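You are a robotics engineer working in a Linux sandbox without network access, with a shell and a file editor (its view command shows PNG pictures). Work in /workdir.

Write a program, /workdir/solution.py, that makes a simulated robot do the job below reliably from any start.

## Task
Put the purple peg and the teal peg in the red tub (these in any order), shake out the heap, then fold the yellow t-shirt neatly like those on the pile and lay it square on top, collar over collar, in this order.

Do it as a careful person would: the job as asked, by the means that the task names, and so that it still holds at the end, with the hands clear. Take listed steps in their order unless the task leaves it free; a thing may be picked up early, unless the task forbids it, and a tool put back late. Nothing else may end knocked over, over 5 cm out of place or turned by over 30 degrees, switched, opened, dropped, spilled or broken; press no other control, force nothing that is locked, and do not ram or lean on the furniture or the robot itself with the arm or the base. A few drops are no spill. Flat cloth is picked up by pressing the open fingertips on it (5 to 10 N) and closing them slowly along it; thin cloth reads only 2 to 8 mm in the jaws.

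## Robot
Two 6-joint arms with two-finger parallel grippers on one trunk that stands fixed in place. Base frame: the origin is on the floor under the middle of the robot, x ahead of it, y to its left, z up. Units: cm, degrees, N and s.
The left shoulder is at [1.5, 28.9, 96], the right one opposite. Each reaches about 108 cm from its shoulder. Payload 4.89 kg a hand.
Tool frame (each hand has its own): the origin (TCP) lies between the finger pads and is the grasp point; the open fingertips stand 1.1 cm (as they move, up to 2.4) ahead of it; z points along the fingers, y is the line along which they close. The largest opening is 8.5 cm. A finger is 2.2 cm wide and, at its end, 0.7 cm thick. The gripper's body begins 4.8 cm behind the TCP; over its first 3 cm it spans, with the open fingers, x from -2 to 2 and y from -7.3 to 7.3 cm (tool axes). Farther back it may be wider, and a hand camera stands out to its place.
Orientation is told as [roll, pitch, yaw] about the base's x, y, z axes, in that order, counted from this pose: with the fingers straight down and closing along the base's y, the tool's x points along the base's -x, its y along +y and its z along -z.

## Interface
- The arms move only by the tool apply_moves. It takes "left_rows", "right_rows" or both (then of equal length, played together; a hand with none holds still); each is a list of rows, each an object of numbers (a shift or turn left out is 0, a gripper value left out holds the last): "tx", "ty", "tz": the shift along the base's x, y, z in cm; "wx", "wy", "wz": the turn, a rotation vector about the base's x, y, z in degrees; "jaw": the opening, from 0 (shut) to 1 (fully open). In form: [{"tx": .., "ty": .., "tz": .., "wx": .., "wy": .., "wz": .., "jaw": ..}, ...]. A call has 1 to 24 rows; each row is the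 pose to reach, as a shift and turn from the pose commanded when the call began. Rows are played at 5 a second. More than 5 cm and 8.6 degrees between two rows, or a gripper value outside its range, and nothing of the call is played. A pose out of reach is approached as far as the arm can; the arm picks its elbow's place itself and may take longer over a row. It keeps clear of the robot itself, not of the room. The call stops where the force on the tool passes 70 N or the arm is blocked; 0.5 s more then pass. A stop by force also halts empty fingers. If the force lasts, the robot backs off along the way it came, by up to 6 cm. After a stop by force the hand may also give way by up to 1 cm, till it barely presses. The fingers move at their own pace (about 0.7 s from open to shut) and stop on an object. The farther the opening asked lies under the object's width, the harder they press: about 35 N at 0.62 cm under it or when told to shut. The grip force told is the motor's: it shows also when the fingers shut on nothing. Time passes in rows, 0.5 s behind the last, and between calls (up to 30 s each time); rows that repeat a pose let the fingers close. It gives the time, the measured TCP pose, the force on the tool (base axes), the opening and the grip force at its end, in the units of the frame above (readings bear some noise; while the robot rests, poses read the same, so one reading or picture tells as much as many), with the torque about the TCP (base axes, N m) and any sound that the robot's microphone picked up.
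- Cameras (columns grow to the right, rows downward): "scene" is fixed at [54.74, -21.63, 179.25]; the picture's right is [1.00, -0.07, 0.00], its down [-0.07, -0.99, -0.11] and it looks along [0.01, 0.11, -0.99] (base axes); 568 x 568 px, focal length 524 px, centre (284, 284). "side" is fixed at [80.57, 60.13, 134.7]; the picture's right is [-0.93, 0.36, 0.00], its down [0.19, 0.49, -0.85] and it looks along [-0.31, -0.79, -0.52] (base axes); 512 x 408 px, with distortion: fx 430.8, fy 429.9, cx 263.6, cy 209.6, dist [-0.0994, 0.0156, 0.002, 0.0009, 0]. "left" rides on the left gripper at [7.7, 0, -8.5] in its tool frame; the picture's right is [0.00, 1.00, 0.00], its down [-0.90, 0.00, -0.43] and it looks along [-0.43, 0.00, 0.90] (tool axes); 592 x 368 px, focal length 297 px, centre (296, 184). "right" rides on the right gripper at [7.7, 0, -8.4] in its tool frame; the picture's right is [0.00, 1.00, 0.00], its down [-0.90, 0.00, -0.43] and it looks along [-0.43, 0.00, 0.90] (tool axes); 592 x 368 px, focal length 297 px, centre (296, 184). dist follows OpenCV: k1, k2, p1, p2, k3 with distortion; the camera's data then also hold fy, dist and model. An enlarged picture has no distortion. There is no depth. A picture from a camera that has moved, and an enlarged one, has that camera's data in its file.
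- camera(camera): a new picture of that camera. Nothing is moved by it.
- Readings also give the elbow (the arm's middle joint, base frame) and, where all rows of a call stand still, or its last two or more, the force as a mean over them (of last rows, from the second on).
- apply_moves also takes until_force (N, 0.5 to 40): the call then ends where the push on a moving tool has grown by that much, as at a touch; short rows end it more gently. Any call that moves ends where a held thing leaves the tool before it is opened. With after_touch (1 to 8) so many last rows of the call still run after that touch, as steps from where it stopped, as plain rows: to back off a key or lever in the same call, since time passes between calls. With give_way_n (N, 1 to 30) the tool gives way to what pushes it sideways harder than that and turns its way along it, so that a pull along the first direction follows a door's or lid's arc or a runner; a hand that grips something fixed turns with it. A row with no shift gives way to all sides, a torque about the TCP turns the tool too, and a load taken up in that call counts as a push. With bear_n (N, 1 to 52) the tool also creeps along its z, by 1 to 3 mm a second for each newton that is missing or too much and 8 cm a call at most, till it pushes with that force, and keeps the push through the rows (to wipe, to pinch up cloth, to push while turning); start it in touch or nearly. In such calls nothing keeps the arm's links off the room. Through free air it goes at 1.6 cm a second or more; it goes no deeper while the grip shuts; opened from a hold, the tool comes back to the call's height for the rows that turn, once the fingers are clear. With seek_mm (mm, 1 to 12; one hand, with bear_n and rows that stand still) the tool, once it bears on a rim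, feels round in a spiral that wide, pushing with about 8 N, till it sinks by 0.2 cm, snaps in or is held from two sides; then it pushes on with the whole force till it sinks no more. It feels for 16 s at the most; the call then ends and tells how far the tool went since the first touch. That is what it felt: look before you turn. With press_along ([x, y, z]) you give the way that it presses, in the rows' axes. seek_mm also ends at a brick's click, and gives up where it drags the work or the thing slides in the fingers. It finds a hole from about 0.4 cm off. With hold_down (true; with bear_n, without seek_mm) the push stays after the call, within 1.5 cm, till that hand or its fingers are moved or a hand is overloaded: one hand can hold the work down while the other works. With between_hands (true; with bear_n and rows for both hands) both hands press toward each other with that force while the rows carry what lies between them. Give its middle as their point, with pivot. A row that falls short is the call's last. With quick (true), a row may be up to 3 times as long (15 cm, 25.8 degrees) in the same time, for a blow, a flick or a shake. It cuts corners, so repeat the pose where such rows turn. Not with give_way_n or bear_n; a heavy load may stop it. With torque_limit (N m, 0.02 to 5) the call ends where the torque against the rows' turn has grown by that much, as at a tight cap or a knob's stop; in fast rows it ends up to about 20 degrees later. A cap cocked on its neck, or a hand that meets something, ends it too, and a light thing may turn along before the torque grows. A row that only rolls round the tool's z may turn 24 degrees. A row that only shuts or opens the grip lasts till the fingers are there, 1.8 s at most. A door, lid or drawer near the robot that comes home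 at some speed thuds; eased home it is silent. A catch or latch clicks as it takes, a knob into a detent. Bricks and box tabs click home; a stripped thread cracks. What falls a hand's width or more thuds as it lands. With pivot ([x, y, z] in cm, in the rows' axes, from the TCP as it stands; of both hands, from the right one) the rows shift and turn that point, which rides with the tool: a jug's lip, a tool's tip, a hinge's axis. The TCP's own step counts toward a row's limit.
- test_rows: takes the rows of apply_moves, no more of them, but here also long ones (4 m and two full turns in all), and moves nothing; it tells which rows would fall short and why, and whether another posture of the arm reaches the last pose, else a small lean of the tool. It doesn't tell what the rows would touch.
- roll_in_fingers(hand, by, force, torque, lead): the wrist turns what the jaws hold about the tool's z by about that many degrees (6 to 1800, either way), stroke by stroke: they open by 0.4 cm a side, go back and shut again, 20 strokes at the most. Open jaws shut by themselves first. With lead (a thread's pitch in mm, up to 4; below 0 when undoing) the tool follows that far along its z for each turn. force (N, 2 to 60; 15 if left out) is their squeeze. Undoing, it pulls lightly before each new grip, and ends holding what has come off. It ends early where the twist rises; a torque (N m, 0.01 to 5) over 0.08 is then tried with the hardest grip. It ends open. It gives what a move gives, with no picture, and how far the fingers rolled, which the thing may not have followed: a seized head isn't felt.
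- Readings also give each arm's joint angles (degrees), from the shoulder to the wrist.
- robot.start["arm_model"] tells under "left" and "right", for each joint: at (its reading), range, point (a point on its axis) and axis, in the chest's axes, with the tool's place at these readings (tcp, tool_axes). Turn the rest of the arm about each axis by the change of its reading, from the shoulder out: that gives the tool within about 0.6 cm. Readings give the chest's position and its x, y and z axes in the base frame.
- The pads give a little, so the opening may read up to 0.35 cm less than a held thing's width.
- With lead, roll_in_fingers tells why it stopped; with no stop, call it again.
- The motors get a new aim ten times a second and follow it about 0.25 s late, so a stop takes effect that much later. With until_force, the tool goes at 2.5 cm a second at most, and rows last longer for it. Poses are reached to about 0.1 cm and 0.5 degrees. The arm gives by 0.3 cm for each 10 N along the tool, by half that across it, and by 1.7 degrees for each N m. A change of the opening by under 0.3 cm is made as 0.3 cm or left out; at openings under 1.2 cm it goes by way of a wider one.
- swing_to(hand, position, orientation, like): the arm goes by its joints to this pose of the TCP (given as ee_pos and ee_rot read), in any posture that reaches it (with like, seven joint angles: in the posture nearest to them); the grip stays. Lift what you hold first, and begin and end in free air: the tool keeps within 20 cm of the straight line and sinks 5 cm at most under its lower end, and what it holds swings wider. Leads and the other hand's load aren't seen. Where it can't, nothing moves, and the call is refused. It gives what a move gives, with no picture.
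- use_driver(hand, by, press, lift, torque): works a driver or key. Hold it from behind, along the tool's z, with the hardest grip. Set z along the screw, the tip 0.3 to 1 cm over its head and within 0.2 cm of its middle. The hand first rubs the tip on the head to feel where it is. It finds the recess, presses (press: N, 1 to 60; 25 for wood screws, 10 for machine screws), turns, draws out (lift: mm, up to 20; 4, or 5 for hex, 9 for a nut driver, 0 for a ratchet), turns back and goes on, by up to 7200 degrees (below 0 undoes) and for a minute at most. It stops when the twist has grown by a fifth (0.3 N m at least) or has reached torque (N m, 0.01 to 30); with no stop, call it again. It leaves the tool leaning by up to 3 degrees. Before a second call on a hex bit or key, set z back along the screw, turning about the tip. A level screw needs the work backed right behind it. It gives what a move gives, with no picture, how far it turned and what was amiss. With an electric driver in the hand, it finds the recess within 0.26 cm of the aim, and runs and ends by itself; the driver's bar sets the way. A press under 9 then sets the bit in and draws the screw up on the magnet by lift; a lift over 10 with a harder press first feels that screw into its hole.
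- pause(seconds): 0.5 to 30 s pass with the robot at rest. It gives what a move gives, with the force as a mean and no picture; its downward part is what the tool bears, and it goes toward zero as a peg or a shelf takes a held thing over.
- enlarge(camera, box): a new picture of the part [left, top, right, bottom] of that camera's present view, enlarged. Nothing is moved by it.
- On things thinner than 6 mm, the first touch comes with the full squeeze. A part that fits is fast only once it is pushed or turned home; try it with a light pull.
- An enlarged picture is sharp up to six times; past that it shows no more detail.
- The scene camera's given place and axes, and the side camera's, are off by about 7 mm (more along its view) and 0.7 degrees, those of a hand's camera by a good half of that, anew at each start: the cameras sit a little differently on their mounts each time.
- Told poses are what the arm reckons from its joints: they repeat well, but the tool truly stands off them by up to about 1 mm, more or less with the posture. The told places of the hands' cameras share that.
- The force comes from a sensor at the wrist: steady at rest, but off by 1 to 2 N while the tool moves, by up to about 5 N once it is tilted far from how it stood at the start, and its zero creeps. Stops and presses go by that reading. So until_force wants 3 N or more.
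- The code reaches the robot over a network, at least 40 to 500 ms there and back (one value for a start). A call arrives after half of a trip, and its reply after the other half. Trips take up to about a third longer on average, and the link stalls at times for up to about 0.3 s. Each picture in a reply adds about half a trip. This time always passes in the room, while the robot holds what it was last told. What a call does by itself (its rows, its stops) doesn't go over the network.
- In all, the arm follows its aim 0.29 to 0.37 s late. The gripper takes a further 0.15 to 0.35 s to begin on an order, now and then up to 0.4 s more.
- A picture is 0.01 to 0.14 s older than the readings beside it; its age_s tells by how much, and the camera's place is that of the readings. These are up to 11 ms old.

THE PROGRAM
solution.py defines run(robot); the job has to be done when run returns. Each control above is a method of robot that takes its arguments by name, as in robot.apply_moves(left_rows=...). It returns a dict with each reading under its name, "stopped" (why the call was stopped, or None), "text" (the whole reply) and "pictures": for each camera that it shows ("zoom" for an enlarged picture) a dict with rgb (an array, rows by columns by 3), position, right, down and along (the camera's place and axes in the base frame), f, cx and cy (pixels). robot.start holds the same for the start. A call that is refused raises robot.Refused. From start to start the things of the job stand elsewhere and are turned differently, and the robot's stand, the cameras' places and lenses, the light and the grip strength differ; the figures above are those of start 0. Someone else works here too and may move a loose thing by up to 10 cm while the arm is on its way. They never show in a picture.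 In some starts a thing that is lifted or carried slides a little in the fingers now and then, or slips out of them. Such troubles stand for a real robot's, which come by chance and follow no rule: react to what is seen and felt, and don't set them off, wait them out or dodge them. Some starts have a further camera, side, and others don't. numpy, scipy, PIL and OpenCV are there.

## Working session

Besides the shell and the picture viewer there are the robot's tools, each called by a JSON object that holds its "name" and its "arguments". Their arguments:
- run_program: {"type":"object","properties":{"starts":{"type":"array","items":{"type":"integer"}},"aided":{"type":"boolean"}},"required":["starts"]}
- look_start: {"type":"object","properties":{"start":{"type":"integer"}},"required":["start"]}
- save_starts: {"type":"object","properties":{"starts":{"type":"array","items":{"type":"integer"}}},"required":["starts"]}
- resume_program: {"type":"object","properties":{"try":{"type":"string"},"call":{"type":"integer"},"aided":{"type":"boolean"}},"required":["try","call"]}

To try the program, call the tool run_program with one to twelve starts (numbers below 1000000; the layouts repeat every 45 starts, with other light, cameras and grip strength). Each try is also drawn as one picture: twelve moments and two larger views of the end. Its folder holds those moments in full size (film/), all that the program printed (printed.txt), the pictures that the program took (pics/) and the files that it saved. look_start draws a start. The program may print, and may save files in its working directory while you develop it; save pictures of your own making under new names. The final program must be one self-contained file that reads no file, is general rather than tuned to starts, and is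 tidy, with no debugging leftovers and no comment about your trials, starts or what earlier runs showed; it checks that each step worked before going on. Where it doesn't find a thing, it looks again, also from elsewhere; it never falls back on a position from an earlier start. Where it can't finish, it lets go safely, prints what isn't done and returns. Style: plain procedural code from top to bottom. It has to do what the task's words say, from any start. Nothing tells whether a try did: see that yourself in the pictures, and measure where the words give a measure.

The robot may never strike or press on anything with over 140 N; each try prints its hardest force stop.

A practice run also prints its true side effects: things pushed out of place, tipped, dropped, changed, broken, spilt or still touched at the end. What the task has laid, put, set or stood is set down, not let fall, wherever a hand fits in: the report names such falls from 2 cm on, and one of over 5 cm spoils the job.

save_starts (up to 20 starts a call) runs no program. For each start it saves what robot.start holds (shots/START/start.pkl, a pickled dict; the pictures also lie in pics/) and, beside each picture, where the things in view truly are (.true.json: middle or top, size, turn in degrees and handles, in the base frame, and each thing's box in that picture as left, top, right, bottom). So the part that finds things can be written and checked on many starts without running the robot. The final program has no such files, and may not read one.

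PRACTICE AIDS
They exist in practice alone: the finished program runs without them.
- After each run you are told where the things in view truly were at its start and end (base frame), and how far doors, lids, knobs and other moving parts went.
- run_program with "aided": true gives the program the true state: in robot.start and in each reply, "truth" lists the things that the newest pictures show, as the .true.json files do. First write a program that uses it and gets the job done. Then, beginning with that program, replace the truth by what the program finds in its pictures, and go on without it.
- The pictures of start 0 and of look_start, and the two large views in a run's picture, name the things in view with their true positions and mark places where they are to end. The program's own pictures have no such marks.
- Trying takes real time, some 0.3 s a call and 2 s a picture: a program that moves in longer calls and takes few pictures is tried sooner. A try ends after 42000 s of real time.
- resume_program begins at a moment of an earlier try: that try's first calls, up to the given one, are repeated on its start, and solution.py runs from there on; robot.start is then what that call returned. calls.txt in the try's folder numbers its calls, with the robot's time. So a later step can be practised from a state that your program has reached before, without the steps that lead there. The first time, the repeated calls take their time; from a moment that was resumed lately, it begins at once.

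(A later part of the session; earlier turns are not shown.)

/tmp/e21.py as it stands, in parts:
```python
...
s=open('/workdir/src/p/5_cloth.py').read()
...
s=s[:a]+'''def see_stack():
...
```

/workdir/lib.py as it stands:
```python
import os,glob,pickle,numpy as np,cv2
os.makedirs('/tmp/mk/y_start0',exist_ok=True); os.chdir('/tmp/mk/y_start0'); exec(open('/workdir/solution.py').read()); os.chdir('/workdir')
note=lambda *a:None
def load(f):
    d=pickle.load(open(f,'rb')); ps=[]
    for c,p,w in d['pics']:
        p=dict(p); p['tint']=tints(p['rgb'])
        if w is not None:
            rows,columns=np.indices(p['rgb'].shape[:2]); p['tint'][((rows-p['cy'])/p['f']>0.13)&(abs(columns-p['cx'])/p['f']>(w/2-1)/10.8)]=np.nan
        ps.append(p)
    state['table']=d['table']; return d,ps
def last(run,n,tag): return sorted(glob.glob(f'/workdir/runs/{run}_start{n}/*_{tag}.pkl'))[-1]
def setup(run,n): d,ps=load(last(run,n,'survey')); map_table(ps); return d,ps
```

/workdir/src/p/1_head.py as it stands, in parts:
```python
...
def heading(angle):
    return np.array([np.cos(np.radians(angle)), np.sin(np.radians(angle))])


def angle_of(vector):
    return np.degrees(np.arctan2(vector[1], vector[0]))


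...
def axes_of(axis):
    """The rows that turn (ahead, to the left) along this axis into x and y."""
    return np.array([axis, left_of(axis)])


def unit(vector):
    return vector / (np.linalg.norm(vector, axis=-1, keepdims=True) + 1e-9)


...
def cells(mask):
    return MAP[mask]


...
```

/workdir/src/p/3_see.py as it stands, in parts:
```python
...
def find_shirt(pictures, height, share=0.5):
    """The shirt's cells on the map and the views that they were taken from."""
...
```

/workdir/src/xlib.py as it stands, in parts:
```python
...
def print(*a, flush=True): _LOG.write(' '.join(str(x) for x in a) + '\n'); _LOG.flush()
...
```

View /workdir/pics/m.png

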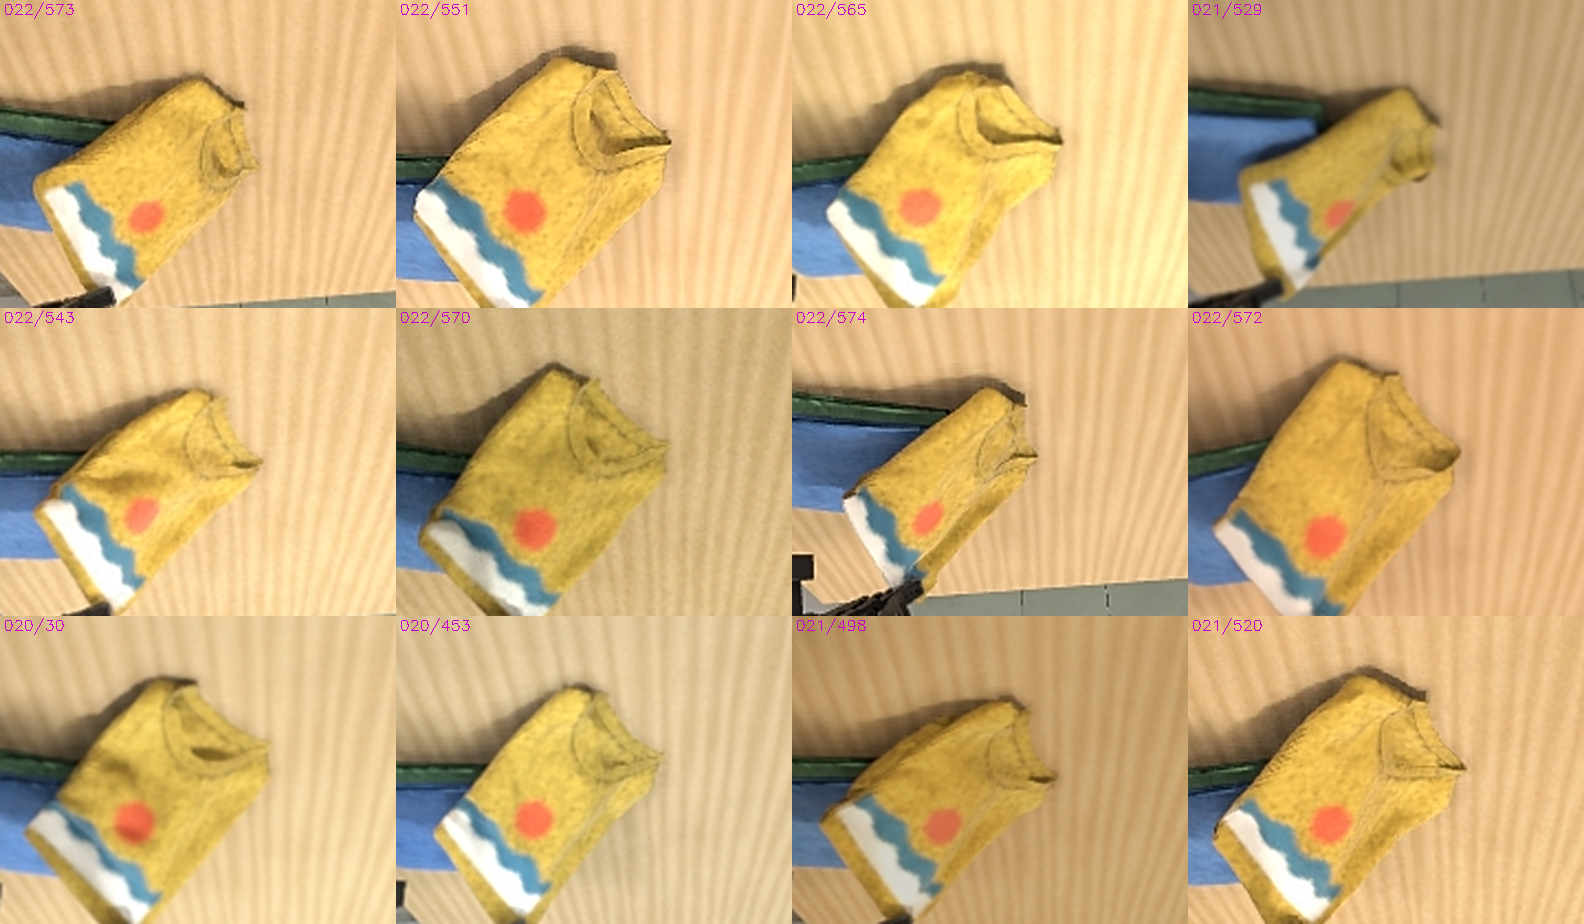

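```bash
cd /workdir; cat > /tmp/legs.py <<'E'
import sys,re,glob,pickle,os,numpy as np
os.makedirs('/tmp/mk/y_start0',exist_ok=True); os.chdir('/tmp/mk/y_start0')
def vec(s): return np.array([float(x) for x in s.split()])
def fr(line,G):
    d={}
    for k,v in re.findall(r'(\w+):(\[[^\]]*\]|<[^>]*>|[-\d.]+)',line):
        d[k]=vec(v[1:-1]) if v[0]=='[' else G['heading'](float(v[1:-1])) if v[0]=='<' else float(v)
    return d
rows=[]
for run in '018 019 020 021 022'.split():
  for dname in sorted(glob.glob(f'/workdir/runs/{run}_start*'),key=lambda s:int(s.split('start')[-1])):
    n=int(dname.split('start')[-1]); L=open(dname+'/log.txt').read().split('\n')
    ii=[i for i,l in enumerate(L) if l.startswith('drag ')]
    fs=sorted(glob.glob(dname+'/*_laid.pkl'))
    if len(ii)!=1 or not fs: continue
    i=ii[0]; G={}; exec(open(dname+'/solution.py').read(),G); G['note']=G['snap']=G['tight']=lambda *a,**k:None
    folded=fr([l for l in L[:i] if l.startswith('bundle')][-1],G); pile=fr([l for l in L[:i] if l.startswith('pile')][-1],G)
    v=[vec(x) for x in re.findall(r'\[([^\]]*)\]',L[i])]; corner,goal,held=v[:3]
    err,miss,sw=map(float,re.findall(r'error (\S+) miss (\S+) swerve (\S+)',[l for l in L if l.startswith('DRAG')][0])[0])
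    st=G['state']; st.update(pile=pile,table=74.,obstacles=[],left=np.array([52,36,112,0,0,0,8.]),right=held.copy()); rec=[]; seen={}
    G['see_folded']=lambda *a,**k:(None,folded); G['end_grip']=lambda *a:np.zeros(2); G['held_corner']=lambda *a:corner
    G['pinch_edge']=G['release']=lambda *a,**k:None
    def drag(p,*a):
        p=np.array([q['right'][:2] for q in p]) if isinstance(p[0],dict) else p
        rec.append(p); st['right']=np.r_[p[-1],held[2:]]
    G['drag']=drag
    def te(e,ax): seen['a']=G['angle_of'](e-st['right'][:2])+err; return err
    G['trailing_error']=te
    G['draw_onto_pile']()
    t0=pickle.load(open(sorted(glob.glob(dname+'/*_pile.pkl'))[-1],'rb'))['truth']['folded blue t-shirt']; t1=pickle.load(open(fs[0],'rb'))['truth']['folded blue t-shirt']
    A=G['axes_of'](pile['axis']); way=(np.vstack([rec[0][-1:],rec[1]])-pile['middle'])@A.T
    laid=fr([l for l in L[i:] if l.startswith('laid')][0],G)
    rows.append(dict(run=run,n=n,way=way,dir=seen['a']-G['angle_of'](pile['axis']),err=err,miss=miss,sw=sw,shove=G['wrap'](t1['yaw']-t0['yaw']),corner=corner,
        skew=G['wrap'](G['angle_of'](laid['axis'])-G['angle_of'](pile['axis'])),mid=A@(laid['middle']-pile['middle']),folded=folded,pile=pile,held=held,goal=goal))
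pickle.dump(rows,open('/tmp/legs.pkl','wb')); print(len(rows))
E
python3 /tmp/legs.py; cat > /tmp/legs2.py <<'E'
import pickle,numpy as np
R=pickle.load(open('/tmp/legs.pkl','rb'))
def sim(r,T=14):
    w=r['way']; s=np.r_[0,np.cumsum(np.linalg.norm(np.diff(w,axis=0),axis=1))]; q=np.linspace(0,s[-1],41)
    p=np.column_stack([np.interp(q,s,w[:,k]) for k in (0,1)]); u=np.array([np.cos(np.radians(r['dir'])),np.sin(np.radians(r['dir']))]); D=[];Aa=[]
    for k in range(41):
        if k: u=T*u-(p[k]-p[k-1]); u/=np.linalg.norm(u)
        D.append(p[k][0]*u[1]-p[k][1]*u[0]); Aa.append(np.degrees(np.arctan2(u[1],u[0])))
    return np.array(D),np.array(Aa),p
if __name__=='__main__':
  for r in sorted(R,key=lambda r:sim(r)[0][20]):
    D,A,p=sim(r)
    print(r['run'],'%3d L%-2d'%(r['n'],r['n']%45),'err %5.1f miss %4.1f sw %4.1f'%(r['err'],r['miss'],r['sw']),'off',np.round(D[[0,10,20,30,40]],1),'ang',np.round(A[[0,20,40]]),'H0',np.round(p[0],1),'H20',np.round(p[20],1),'skew %+5.1f'%r['skew'],'SHOVE %.0f'%r['shove'] if abs(r['shove'])>2 else '')
E
python3 /tmp/legs2.py
```

```text
Traceback (most recent call last):
  File "/tmp/legs.py", line 29, in <module>
    G['draw_onto_pile']()
    ~~~~~~~~~~~~~~~~~~~^^
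TypeError: draw_onto_pile() missing 1 required positional argument: 'axis'
Traceback (most recent call last):
  File "/tmp/legs2.py", line 2, in <module>
    R=pickle.load(open('/tmp/legs.pkl','rb'))
                  ~~~~^^^^^^^^^^^^^^^^^^^^^^
FileNotFoundError: [Errno 2] No such file or directory: '/tmp/legs.pkl'
```

```bash
cd /workdir; sed -n '/^def draw_onto_pile/,/^def /p' $(ls -d runs/018_start* | head -1)/solution.py | head -12; grep -n "^def draw_onto_pile" runs/019_start406/solution.py runs/020_start30/solution.py
sed -i "s/^    G\['draw_onto_pile'\]()/    G['draw_onto_pile'](*[folded['axis']]*G['draw_onto_pile'].__code__.co_argcount)/" /tmp/legs.py; python3 /tmp/legs.py;python3 /tmp/legs2.py
```

```text
def draw_onto_pile(axis):
    """Pinches the right corner of the last fold and draws the shirt by it up onto the pile. The hand pinches
    with a lean, so that righting it raises the other corner too. Near the end the left hand looks how the
    shirt trails, and the rest of the way is bent to set it straight."""
    shirt, folded = see_folded(axis, front_up=True)
    axis, pile = folded["axis"], state["pile"]
    for inset in np.arange(2.3, 5.5, 0.5):
        grip = end_grip(shirt, folded, -1, inset)
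        corner = held_corner(grip, folded)
        goal = pile["middle"] + (corner - OVERSHOOT) @ axes_of(pile["axis"])
        if np.linalg.norm(goal - ARM_FOOT["right"][:2]) < MAX_REACH:
            break
runs/019_start406/solution.py:1302:def draw_onto_pile(axis):
runs/020_start30/solution.py:1307:def draw_onto_pile(axis):
51
018 389 L29 err -35.2 miss  4.6 sw  5.5 off [ 3.5  0.3 -0.7 -0.1  1.1] ang [10. -4. 12.] H0 [ 6.1 -2.5] H20 [-2.3  0.9] skew  +2.8 
019 434 L29 err -31.2 miss  4.5 sw  5.4 off [ 3.4  0.4 -0.5  0.3  1.5] ang [13. -0. 16.] H0 [ 5.2 -2.3] H20 [-2.8  0.5] skew  -1.0 
020 479 L29 err -27.3 miss  5.7 sw  4.0 off [3.2 0.8 0.3 0.8 1.3] ang [16.  6. 16.] H0 [ 4.  -2.1] H20 [-4.  -0.7] skew  -0.8 
018 386 L26 err -20.8 miss  0.8 sw  4.1 off [7.1 2.8 0.8 0.8 1.7] ang [38. 18. 28.] H0 [ 8.8 -2.1] H20 [-0.9 -1.1] skew  +8.6 
022 569 L29 err -26.4 miss  6.7 sw  3.3 off [3.5 1.3 0.8 1.  1.4] ang [19. 10. 15.] H0 [ 5.6 -1.8] H20 [-2.6 -1.3] skew  -3.8 
018 369 L9  err -18.1 miss  1.3 sw  3.2 off [7.3 3.2 1.3 1.2 1.8] ang [42. 23. 28.] H0 [ 9.1 -1.6] H20 [-0.6 -1.6] skew  -1.3 
020 476 L26 err -25.5 miss  1.5 sw  4.0 off [6.8 3.1 1.4 1.5 2.2] ang [32. 14. 22.] H0 [ 7.7 -3.2] H20 [-1.4 -1.8] skew  -1.8 
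019 431 L26 err -20.9 miss  1.6 sw  3.8 off [7.1 3.3 1.4 1.4 2.2] ang [36. 17. 24.] H0 [ 7.9 -3. ] H20 [-1.  -1.8] skew  +6.8 
021 524 L29 err -22.6 miss  7.4 sw  2.1 off [3.6 1.8 1.4 1.1 1.2] ang [22. 15. 14.] H0 [ 6.8 -1.1] H20 [-1.3 -1.8] skew  -1.7 
019 409 L4  err -18.0 miss  1.6 sw  3.1 off [6.7 3.2 1.5 1.5 2.1] ang [36. 18. 24.] H0 [ 7.1 -3.1] H20 [-1.6 -2.1] skew  -2.1 
019 420 L15 err -12.9 miss  1.5 sw  1.8 off [6.4 3.5 2.1 1.9 2. ] ang [39. 24. 24.] H0 [ 7.1 -2.5] H20 [-1.7 -3. ] skew  -2.7 
018 380 L20 err -12.9 miss  1.1 sw  2.0 off [6.3 3.6 2.2 1.9 2. ] ang [41. 26. 26.] H0 [ 7.4 -2. ] H20 [-1.3 -3.1] skew  -1.2 
021 497 L2  err -13.2 miss  1.1 sw  2.1 off [6.2 3.6 2.5 2.3 2.5] ang [37. 23. 25.] H0 [ 6.8 -2.7] H20 [-1.9 -3.5] skew  +3.3 
019 424 L19 err -12.3 miss  0.8 sw  1.9 off [6.2 3.8 2.5 2.1 2.1] ang [42. 27. 24.] H0 [ 5.7 -3.2] H20 [-2.4 -4. ] skew  -3.4 
021 516 L21 err  -6.8 miss  0.6 sw  0.6 off [5.  3.4 2.6 2.2 2.1] ang [38. 28. 25.] H0 [ 5.6 -2. ] H20 [-2.3 -4.1] skew  -0.6 
020 463 L13 err -14.7 miss  0.9 sw  2.7 off [7.2 4.3 2.6 2.2 2.3] ang [41. 21. 21.] H0 [ 5.4 -4.9] H20 [-3. -4.] skew  -3.1 
018 373 L13 err -12.4 miss  1.4 sw  1.8 off [6.6 4.  2.7 2.3 2.4] ang [41. 25. 24.] H0 [ 6.1 -3.5] H20 [-1.9 -3.9] skew  -0.1 
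018 385 L25 err -16.8 miss  3.2 sw  2.2 off [6.  4.2 2.7 2.1 2. ] ang [42. 29. 25.] H0 [ 6.7 -2. ] H20 [-1.2 -3.8] skew  +6.6 
018 363 L3  err -20.1 miss  6.6 sw  1.7 off [6.9 4.4 2.8 2.1 2.1] ang [44. 27. 22.] H0 [ 6.2 -3.7] H20 [-1.8 -4. ] skew  +8.9 
022 572 L32 err -17.5 miss  2.3 sw  2.7 off [8.1 4.8 2.9 2.4 2.7] ang [46. 27. 27.] H0 [ 7.3 -4. ] H20 [-0.8 -3.7] skew  +6.0 
019 406 L1  err -10.2 miss  1.3 sw  1.2 off [7.5 4.7 3.  2.2 2. ] ang [45. 28. 20.] H0 [ 7.6 -3. ] H20 [-1.5 -4.2] skew  +0.4 
020  31 L31 err -14.7 miss  0.8 sw  1.5 off [5.9 4.  3.  2.6 2.6] ang [37. 25. 23.] H0 [ 5.6 -3.2] H20 [-2.  -4.3] skew  +1.2 
020  33 L33 err  -5.8 miss 15.8 sw -1.5 off [6.2 4.9 3.  1.6 0.9] ang [72. 52. 29.] H0 [ 5.3 -3.8] H20 [-1.7 -7.2] skew +12.7 
022 543 L3  err -25.4 miss  9.8 sw  1.8 off [4.8 4.2 3.1 2.  1.7] ang [42. 36. 27.] H0 [7.3 0.2] H20 [-0.  -3.8] skew  +2.4 
021 514 L19 err -11.8 miss  0.9 sw  1.8 off [7.2 4.6 3.1 2.6 2.6] ang [42. 25. 22.] H0 [ 6.1 -4.2] H20 [-2.1 -4.4] skew  -1.8 SHOVE -6
022 574 L34 err -25.3 miss  3.8 sw  4.1 off [9.9 6.  3.2 2.2 2.9] ang [51. 25. 25.] H0 [ 8.2 -5.6] H20 [-0.  -3.5] skew  +4.5 
019 407 L2  err  -3.3 miss  1.0 sw -0.4 off [5.9 4.5 3.3 2.4 2. ] ang [48. 38. 27.] H0 [ 7.1 -0.9] H20 [-0.8 -4.8] skew  +3.6 
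018 376 L16 err  -6.0 miss  1.1 sw  0.2 off [7.1 4.9 3.4 2.5 2.1] ang [43. 29. 19.] H0 [ 7.5 -2.6] H20 [-1.3 -4.6] skew  -1.4 
018 371 L11 err -12.7 miss 15.9 sw -1.5 off [4.4 4.4 3.4 1.7 0.8] ang [59. 53. 29.] H0 [5.6 0.8] H20 [-0.3 -6.1] skew  +7.9 SHOVE -6
021 526 L31 err -16.8 miss  3.4 sw  2.1 off [6.8 5.2 3.4 2.5 2.4] ang [41. 28. 21.] H0 [ 7.3 -2.7] H20 [-0.7 -4.2] skew  -0.8 
020 471 L21 err   3.6 miss  0.6 sw -1.5 off [5.5 4.8 3.6 2.4 1.8] ang [46. 37. 20.] H0 [ 6.  -1.7] H20 [-1.6 -5.7] skew  +2.9 
019 408 L3  err  -8.7 miss 11.5 sw -1.5 off [6.3 5.5 3.8 2.3 1.5] ang [57. 44. 24.] H0 [ 6.3 -1.9] H20 [-0.9 -6.1] skew  +9.2 
022 545 L5  err  -8.1 miss  1.3 sw  0.7 off [7.8 5.3 3.8 2.9 2.6] ang [50. 34. 25.] H0 [ 7.7 -2.8] H20 [-0.8 -5.1] skew  +5.2 
022 553 L13 err  -7.8 miss  0.9 sw  0.8 off [7.5 5.3 3.8 3.  2.6] ang [53. 37. 27.] H0 [ 7.  -3.2] H20 [-0.9 -5.5] skew  +5.5 SHOVE -3
018 368 L8  err  -5.1 miss  1.2 sw -0.1 off [7.7 5.5 3.9 2.8 2.3] ang [50. 34. 21.] H0 [ 8.  -2.5] H20 [-0.7 -5.2] skew  -1.1 
018 377 L17 err  -0.6 miss  1.0 sw -1.1 off [6.3 5.2 3.9 2.8 2.1] ang [47. 37. 23.] H0 [ 7.5 -1.2] H20 [-0.2 -5.1] skew  +4.3 
021 506 L11 err -10.6 miss 17.1 sw -1.5 off [4.4 4.2 4.  2.8 1.9] ang [62. 60. 35.] H0 [5.3 0.6] H20 [ 0.3 -7.3] skew +18.7 
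021 529 L34 err -28.2 miss  6.6 sw  3.8 off [10.4  6.7  4.   2.8  3.2] ang [49. 21. 19.] H0 [ 7.4 -7.3] H20 [-0.8 -4.6] skew  -1.3 SHOVE -13
022 551 L11 err -12.9 miss 15.8 sw -1.5 off [4.3 4.3 4.2 3.7 2.8] ang [60. 59. 40.] H0 [5.3 0.5] H20 [ 0.6 -7.2] skew  +7.2 SHOVE -19
020 475 L25 err -13.6 miss  2.9 sw -0.3 off [5.6 5.4 4.3 3.2 2.5] ang [47. 41. 26.] H0 [ 6.9 -0.9] H20 [-0.1 -5.7] skew  +1.0 
021 525 L30 err  -8.2 miss 20.7 sw -1.5 off [5.6 5.4 4.3 2.9 2.2] ang [72. 63. 34.] H0 [ 5.5 -1.3] H20 [ 0.3 -9. ] skew +19.8 
020 453 L3  err -11.5 miss  9.7 sw -1.5 off [5.9 5.3 4.4 2.7 1.6] ang [57. 50. 24.] H0 [ 6.7 -0.3] H20 [-0.  -6.9] skew  -0.2 SHOVE -10
021 498 L3  err -17.1 miss  8.4 sw  0.3 off [5.6 5.4 4.5 3.  2.3] ang [50. 44. 26.] H0 [ 6.7 -0.8] H20 [ 0.  -6.2] skew  -0.2 
022 570 L30 err  -8.6 miss 20.4 sw -1.5 off [5.1 4.9 4.7 4.1 3.2] ang [73. 71. 47.] H0 [5.4 0.4] H20 [ 2.1 -8.3] skew +23.5 
021 520 L25 err -12.2 miss  4.9 sw  0.4 off [6.3 5.9 4.7 3.5 2.8] ang [48. 39. 20.] H0 [ 6.1 -2.7] H20 [-1.3 -7.1] skew  +1.3 
022 565 L25 err -11.1 miss  5.5 sw -0.2 off [6.  5.7 4.7 3.3 2.4] ang [51. 44. 23.] H0 [ 6.5 -1.5] H20 [-0.3 -6.9] skew  +1.4 SHOVE -11
020  32 L32 err -15.5 miss  4.3 sw -0.3 off [7.3 6.4 4.8 3.6 2.9] ang [48. 35. 19.] H0 [ 6.1 -4.2] H20 [-1.2 -6.7] skew  -8.3 SHOVE -9
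020  34 L34 err -23.8 miss  4.2 sw  2.1 off [9.3 6.7 4.8 3.8 3.7] ang [48. 26. 17.] H0 [ 5.9 -7.4] H20 [-1.7 -6.2] skew  -2.4 SHOVE -8
021 528 L33 err -12.9 miss 15.0 sw -1.5 off [7.  6.6 4.8 3.5 2.7] ang [66. 52. 28.] H0 [ 6.1 -3.5] H20 [-0.4 -8.3] skew  +9.9 SHOVE -5
020  30 L30 err -10.8 miss 12.8 sw -1.5 off [5.4 5.2 4.9 2.9 1.4] ang [72. 68. 27.] H0 [5.9 0.6] H20 [ 1.5 -9.5] skew +11.3 SHOVE -10
022 573 L33 err -17.6 miss 16.1 sw -1.5 off [6.8 6.7 5.2 3.8 2.9] ang [61. 51. 29.] H0 [ 6.  -3.2] H20 [ 0.2 -8. ] skew  -0.4 SHOVE -33
```

```bash
cd /workdir; cat > /tmp/legs3.py <<'E'
import sys; sys.path.insert(0,'/tmp')
from legs2 import *
exec(open('/workdir/lib.py').read())
out=[]
for r in R:
    setup(r['run'],r['n']); d,ps=load(last(r['run'],r['n'],'drag'))
    L=open(f"/workdir/runs/{r['run']}_start{r['n']}/log.txt").read()
    import re
    t=float(re.findall(r'^drag .*stop \[[^\]]*\] (\S+)',L,re.M)[0]); axis=heading(angle_of(r['folded']['axis'])+t)
    P=cells(find_shirt([ps[-1]],1.0)[0]); seen=P[P@axis>np.percentile(P@axis,99.5)-11].mean(0)
    r['seen']=seen; r['S']=axes_of(r['pile']['axis'])@(seen-r['pile']['middle'])
pickle.dump(R,open('/tmp/legs.pkl','wb'))
def off(r,k):
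    p=r['way'][k]; u=unit(r['S']-p); return p[0]*u[1]-p[1]*u[0]
for r in sorted(R,key=lambda r:off(r,2)):
    print(r['run'],'%3d L%-2d'%(r['n'],r['n']%45),'err %5.1f miss %4.1f sw %4.1f'%(r['err'],r['miss'],r['sw']),np.round([off(r,k) for k in range(5)],1),'S',r['S'],'skew %+5.1f'%r['skew'],'mid',r['mid'],'SHOVE %.0f'%r['shove'] if abs(r['shove'])>2 else '')
E
python3 /tmp/legs3.py
```

```text
018 389 L29 err -35.2 miss  4.6 sw  5.5 [ 3.5  0.8 -0.8 -0.6 -0.5] S [18.5 -0.3] skew  +2.8 mid [-0.7  0.6] 
019 434 L29 err -31.2 miss  4.5 sw  5.4 [ 3.4  0.9 -0.7 -0.4 -0.3] S [19.5  1. ] skew  -1.0 mid [ 0.8 -0.9] 
020 479 L29 err -27.3 miss  5.7 sw  4.0 [ 3.2  1.3 -0.1  0.4  0.5] S [20.4  2.6] skew  -0.8 mid [-0.  -1.5] 
022 569 L29 err -26.4 miss  6.7 sw  3.3 [3.5 1.8 0.5 0.9 0.7] S [20.6  3.2] skew  -3.8 mid [-0.  -0.8] 
018 386 L26 err -20.8 miss  0.8 sw  4.1 [7.  3.7 1.  0.6 0.5] S [17.9  5.1] skew  +8.6 mid [0.1 1.3] 
021 524 L29 err -22.6 miss  7.4 sw  2.1 [3.6 2.3 1.3 1.4 1. ] S [18.7  3.8] skew  -1.7 mid [ 1.4 -1.5] 
020 476 L26 err -25.5 miss  1.5 sw  4.0 [6.8 3.9 1.5 1.2 1.1] S [19.3  4. ] skew  -1.8 mid [ 0.1 -0.4] 
018 369 L9  err -18.1 miss  1.3 sw  3.2 [7.3 3.9 1.5 1.2 1.1] S [16.2  4.7] skew  -1.3 mid [ 1.1 -0.4] 
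019 431 L26 err -20.9 miss  1.6 sw  3.8 [7.1 4.1 1.6 1.2 1.1] S [18.3  4.5] skew  +6.8 mid [-0.   0.3] 
019 409 L4  err -18.0 miss  1.6 sw  3.1 [6.7 4.  1.7 1.3 1.2] S [18.   4.8] skew  -2.1 mid [ 1.6 -0.5] 
019 420 L15 err -12.9 miss  1.5 sw  1.8 [6.4 4.3 2.5 1.8 1.6] S [17.1  5.6] skew  -2.7 mid [ 0.4 -1.1] 
018 380 L20 err -12.9 miss  1.1 sw  2.0 [6.3 4.3 2.6 2.  1.7] S [16.6  5.8] skew  -1.2 mid [ 1.3 -0.2] 
021 497 L2  err -13.2 miss  1.1 sw  2.1 [6.2 4.3 2.7 2.2 2.1] S [16.7  5. ] skew  +3.3 mid [ 0.7 -0.2] 
019 424 L19 err -12.3 miss  0.8 sw  1.9 [6.2 4.4 2.8 2.1 1.8] S [15.4  5.6] skew  -3.4 mid [1.2 0.1] 
020 463 L13 err -14.7 miss  0.9 sw  2.7 [7.2 5.  2.9 2.1 1.8] S [15.1  3.6] skew  -3.1 mid [0.1 0. ] 
021 516 L21 err  -6.8 miss  0.6 sw  0.6 [5.  4.  2.9 2.4 2.1] S [15.4  5.5] skew  -0.6 mid [0.3 0. ] 
018 373 L13 err -12.4 miss  1.4 sw  1.8 [6.7 4.7 3.  2.4 2.1] S [15.1  4.4] skew  -0.1 mid [0.6 0. ] 
018 385 L25 err -16.8 miss  3.2 sw  2.2 [6.  4.9 3.1 2.3 1.8] S [15.8  6.3] skew  +6.6 mid [0.4 0.9] 
018 363 L3  err -20.1 miss  6.6 sw  1.7 [6.9 5.2 3.3 2.3 1.9] S [15.1  4.9] skew  +8.9 mid [-1.3  0.7] 
020  31 L31 err -14.7 miss  0.8 sw  1.5 [5.9 4.6 3.3 2.7 2.4] S [15.9  4.5] skew  +1.2 mid [ 0.4 -0. ] 
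022 572 L32 err -17.5 miss  2.3 sw  2.7 [8.1 5.6 3.3 2.6 2.2] S [15.4  4.5] skew  +6.0 mid [1.  0.6] 
022 574 L34 err -25.3 miss  3.8 sw  4.1 [9.9 6.5 3.4 2.6 2.2] S [15.2  2.8] skew  +4.5 mid [1.3 0.5] 
021 514 L19 err -11.8 miss  0.9 sw  1.8 [7.2 5.3 3.5 2.7 2.3] S [16.   4.8] skew  -1.8 mid [-0.1 -1.3] SHOVE -6
019 406 L1  err -10.2 miss  1.3 sw  1.2 [7.5 5.6 3.6 2.5 1.9] S [16.7  6.2] skew  +0.4 mid [-0.2 -0.1] 
022 543 L3  err -25.4 miss  9.8 sw  1.8 [4.8 4.4 3.8 2.5 1.8] S [16.4  8.5] skew  +2.4 mid [ 1.7 -0.3] 
020  33 L33 err  -5.8 miss 15.8 sw -1.5 [6.2 5.4 3.9 2.1 1.2] S [ 9.7 10.3] skew +12.7 mid [-1.3  1.6] 
021 526 L31 err -16.8 miss  3.4 sw  2.1 [6.8 5.9 3.9 2.8 2.2] S [17.3  6.1] skew  -0.8 mid [ 0.6 -0.7] 
021 506 L11 err -10.6 miss 17.1 sw -1.5 [4.4 4.2 4.  3.4 2.5] S [11.3 11.9] skew +18.7 mid [-0.6 -0. ] 
019 407 L2  err  -3.3 miss  1.0 sw -0.4 [5.9 5.  4.1 3.  2.5] S [15.1  8.2] skew  +3.6 mid [ 1.2 -0.3] 
021 529 L34 err -28.2 miss  6.6 sw  3.8 [10.4  7.3  4.1  2.8  2.2] S [17.5  4.1] skew  -1.3 mid [ 1.3 -3.5] SHOVE -13
018 376 L16 err  -6.0 miss  1.1 sw  0.2 [7.1 5.7 4.2 3.  2.3] S [17.7  6.9] skew  -1.4 mid [ 0.3 -0.4] 
022 551 L11 err -12.9 miss 15.8 sw -1.5 [4.3 4.3 4.2 4.1 4. ] S [12.  12.1] skew  +7.2 mid [ 1.8 -2.1] SHOVE -19
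018 371 L11 err -12.7 miss 15.9 sw -1.5 [4.4 4.4 4.3 2.6 1.5] S [13. 13.] skew  +7.9 mid [-0.6  0.2] SHOVE -6
021 525 L30 err  -8.2 miss 20.7 sw -1.5 [5.6 5.3 4.5 2.8 1.8] S [ 9.7 12.2] skew +19.8 mid [-2.2 -1.1] 
022 553 L13 err  -7.8 miss  0.9 sw  0.8 [7.5 6.  4.5 3.4 2.8] S [14.5  6.7] skew  +5.5 mid [ 1.2 -1.5] SHOVE -3
020 471 L21 err   3.6 miss  0.6 sw -1.5 [5.5 5.2 4.5 3.3 2.6] S [14.7  7.3] skew  +2.9 mid [-0.7  0. ] 
022 545 L5  err  -8.1 miss  1.3 sw  0.7 [7.8 6.2 4.5 3.4 2.8] S [15.3  6.2] skew  +5.2 mid [-0.5 -0.2] 
022 570 L30 err  -8.6 miss 20.4 sw -1.5 [5.1 4.7 4.6 4.5 4. ] S [ 9.4 13.4] skew +23.5 mid [ 0.7 -2.4] 
019 408 L3  err  -8.7 miss 11.5 sw -1.5 [6.3 5.9 4.7 3.  2.1] S [14.7 10.9] skew  +9.2 mid [-0.7  1. ] 
018 368 L8  err  -5.1 miss  1.2 sw -0.1 [7.7 6.4 4.8 3.5 2.8] S [16.1  7. ] skew  -1.1 mid [ 0.1 -0.4] 
018 377 L17 err  -0.6 miss  1.0 sw -1.1 [6.3 5.7 4.9 3.8 3.1] S [14.4  6. ] skew  +4.3 mid [ 0.5 -0.8] 
020 453 L3  err -11.5 miss  9.7 sw -1.5 [5.8 5.4 5.  3.8 2.7] S [14.1 11. ] skew  -0.2 mid [ 0.4 -0.7] SHOVE -10
020 475 L25 err -13.6 miss  2.9 sw -0.3 [5.7 5.6 5.  3.8 3.1] S [14.9  7.7] skew  +1.0 mid [ 2.  -0.5] 
020  30 L30 err -10.8 miss 12.8 sw -1.5 [5.4 5.3 5.  3.1 1.9] S [ 9.6 12.2] skew +11.3 mid [-0.4 -0.2] SHOVE -10
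020  34 L34 err -23.8 miss  4.2 sw  2.1 [9.3 7.3 5.1 3.9 3.3] S [15.9  3.6] skew  -2.4 mid [ 0.3 -1.2] SHOVE -8
021 498 L3  err -17.1 miss  8.4 sw  0.3 [5.6 5.6 5.2 3.7 2.7] S [15.7  9.9] skew  -0.2 mid [ 0.4 -0.8] 
021 520 L25 err -12.2 miss  4.9 sw  0.4 [6.3 6.2 5.3 3.7 2.8] S [16.8  9. ] skew  +1.3 mid [ 0.8 -2.5] 
021 528 L33 err -12.9 miss 15.0 sw -1.5 [7.  6.8 5.5 3.8 2.9] S [12.   9.5] skew  +9.9 mid [-0.7 -0.5] SHOVE -5
022 565 L25 err -11.1 miss  5.5 sw -0.2 [6.  5.8 5.5 4.  3.1] S [14.8  8.7] skew  +1.4 mid [ 1.4 -1. ] SHOVE -11
020  32 L32 err -15.5 miss  4.3 sw -0.3 [7.3 7.  5.6 4.1 3.3] S [15.8  6.5] skew  -8.3 mid [ 1.  -1.8] SHOVE -9
022 573 L33 err -17.6 miss 16.1 sw -1.5 [6.8 6.9 6.2 4.6 3.7] S [12.6  8.7] skew  -0.4 mid [ 0.6 -3.4] SHOVE -33
```

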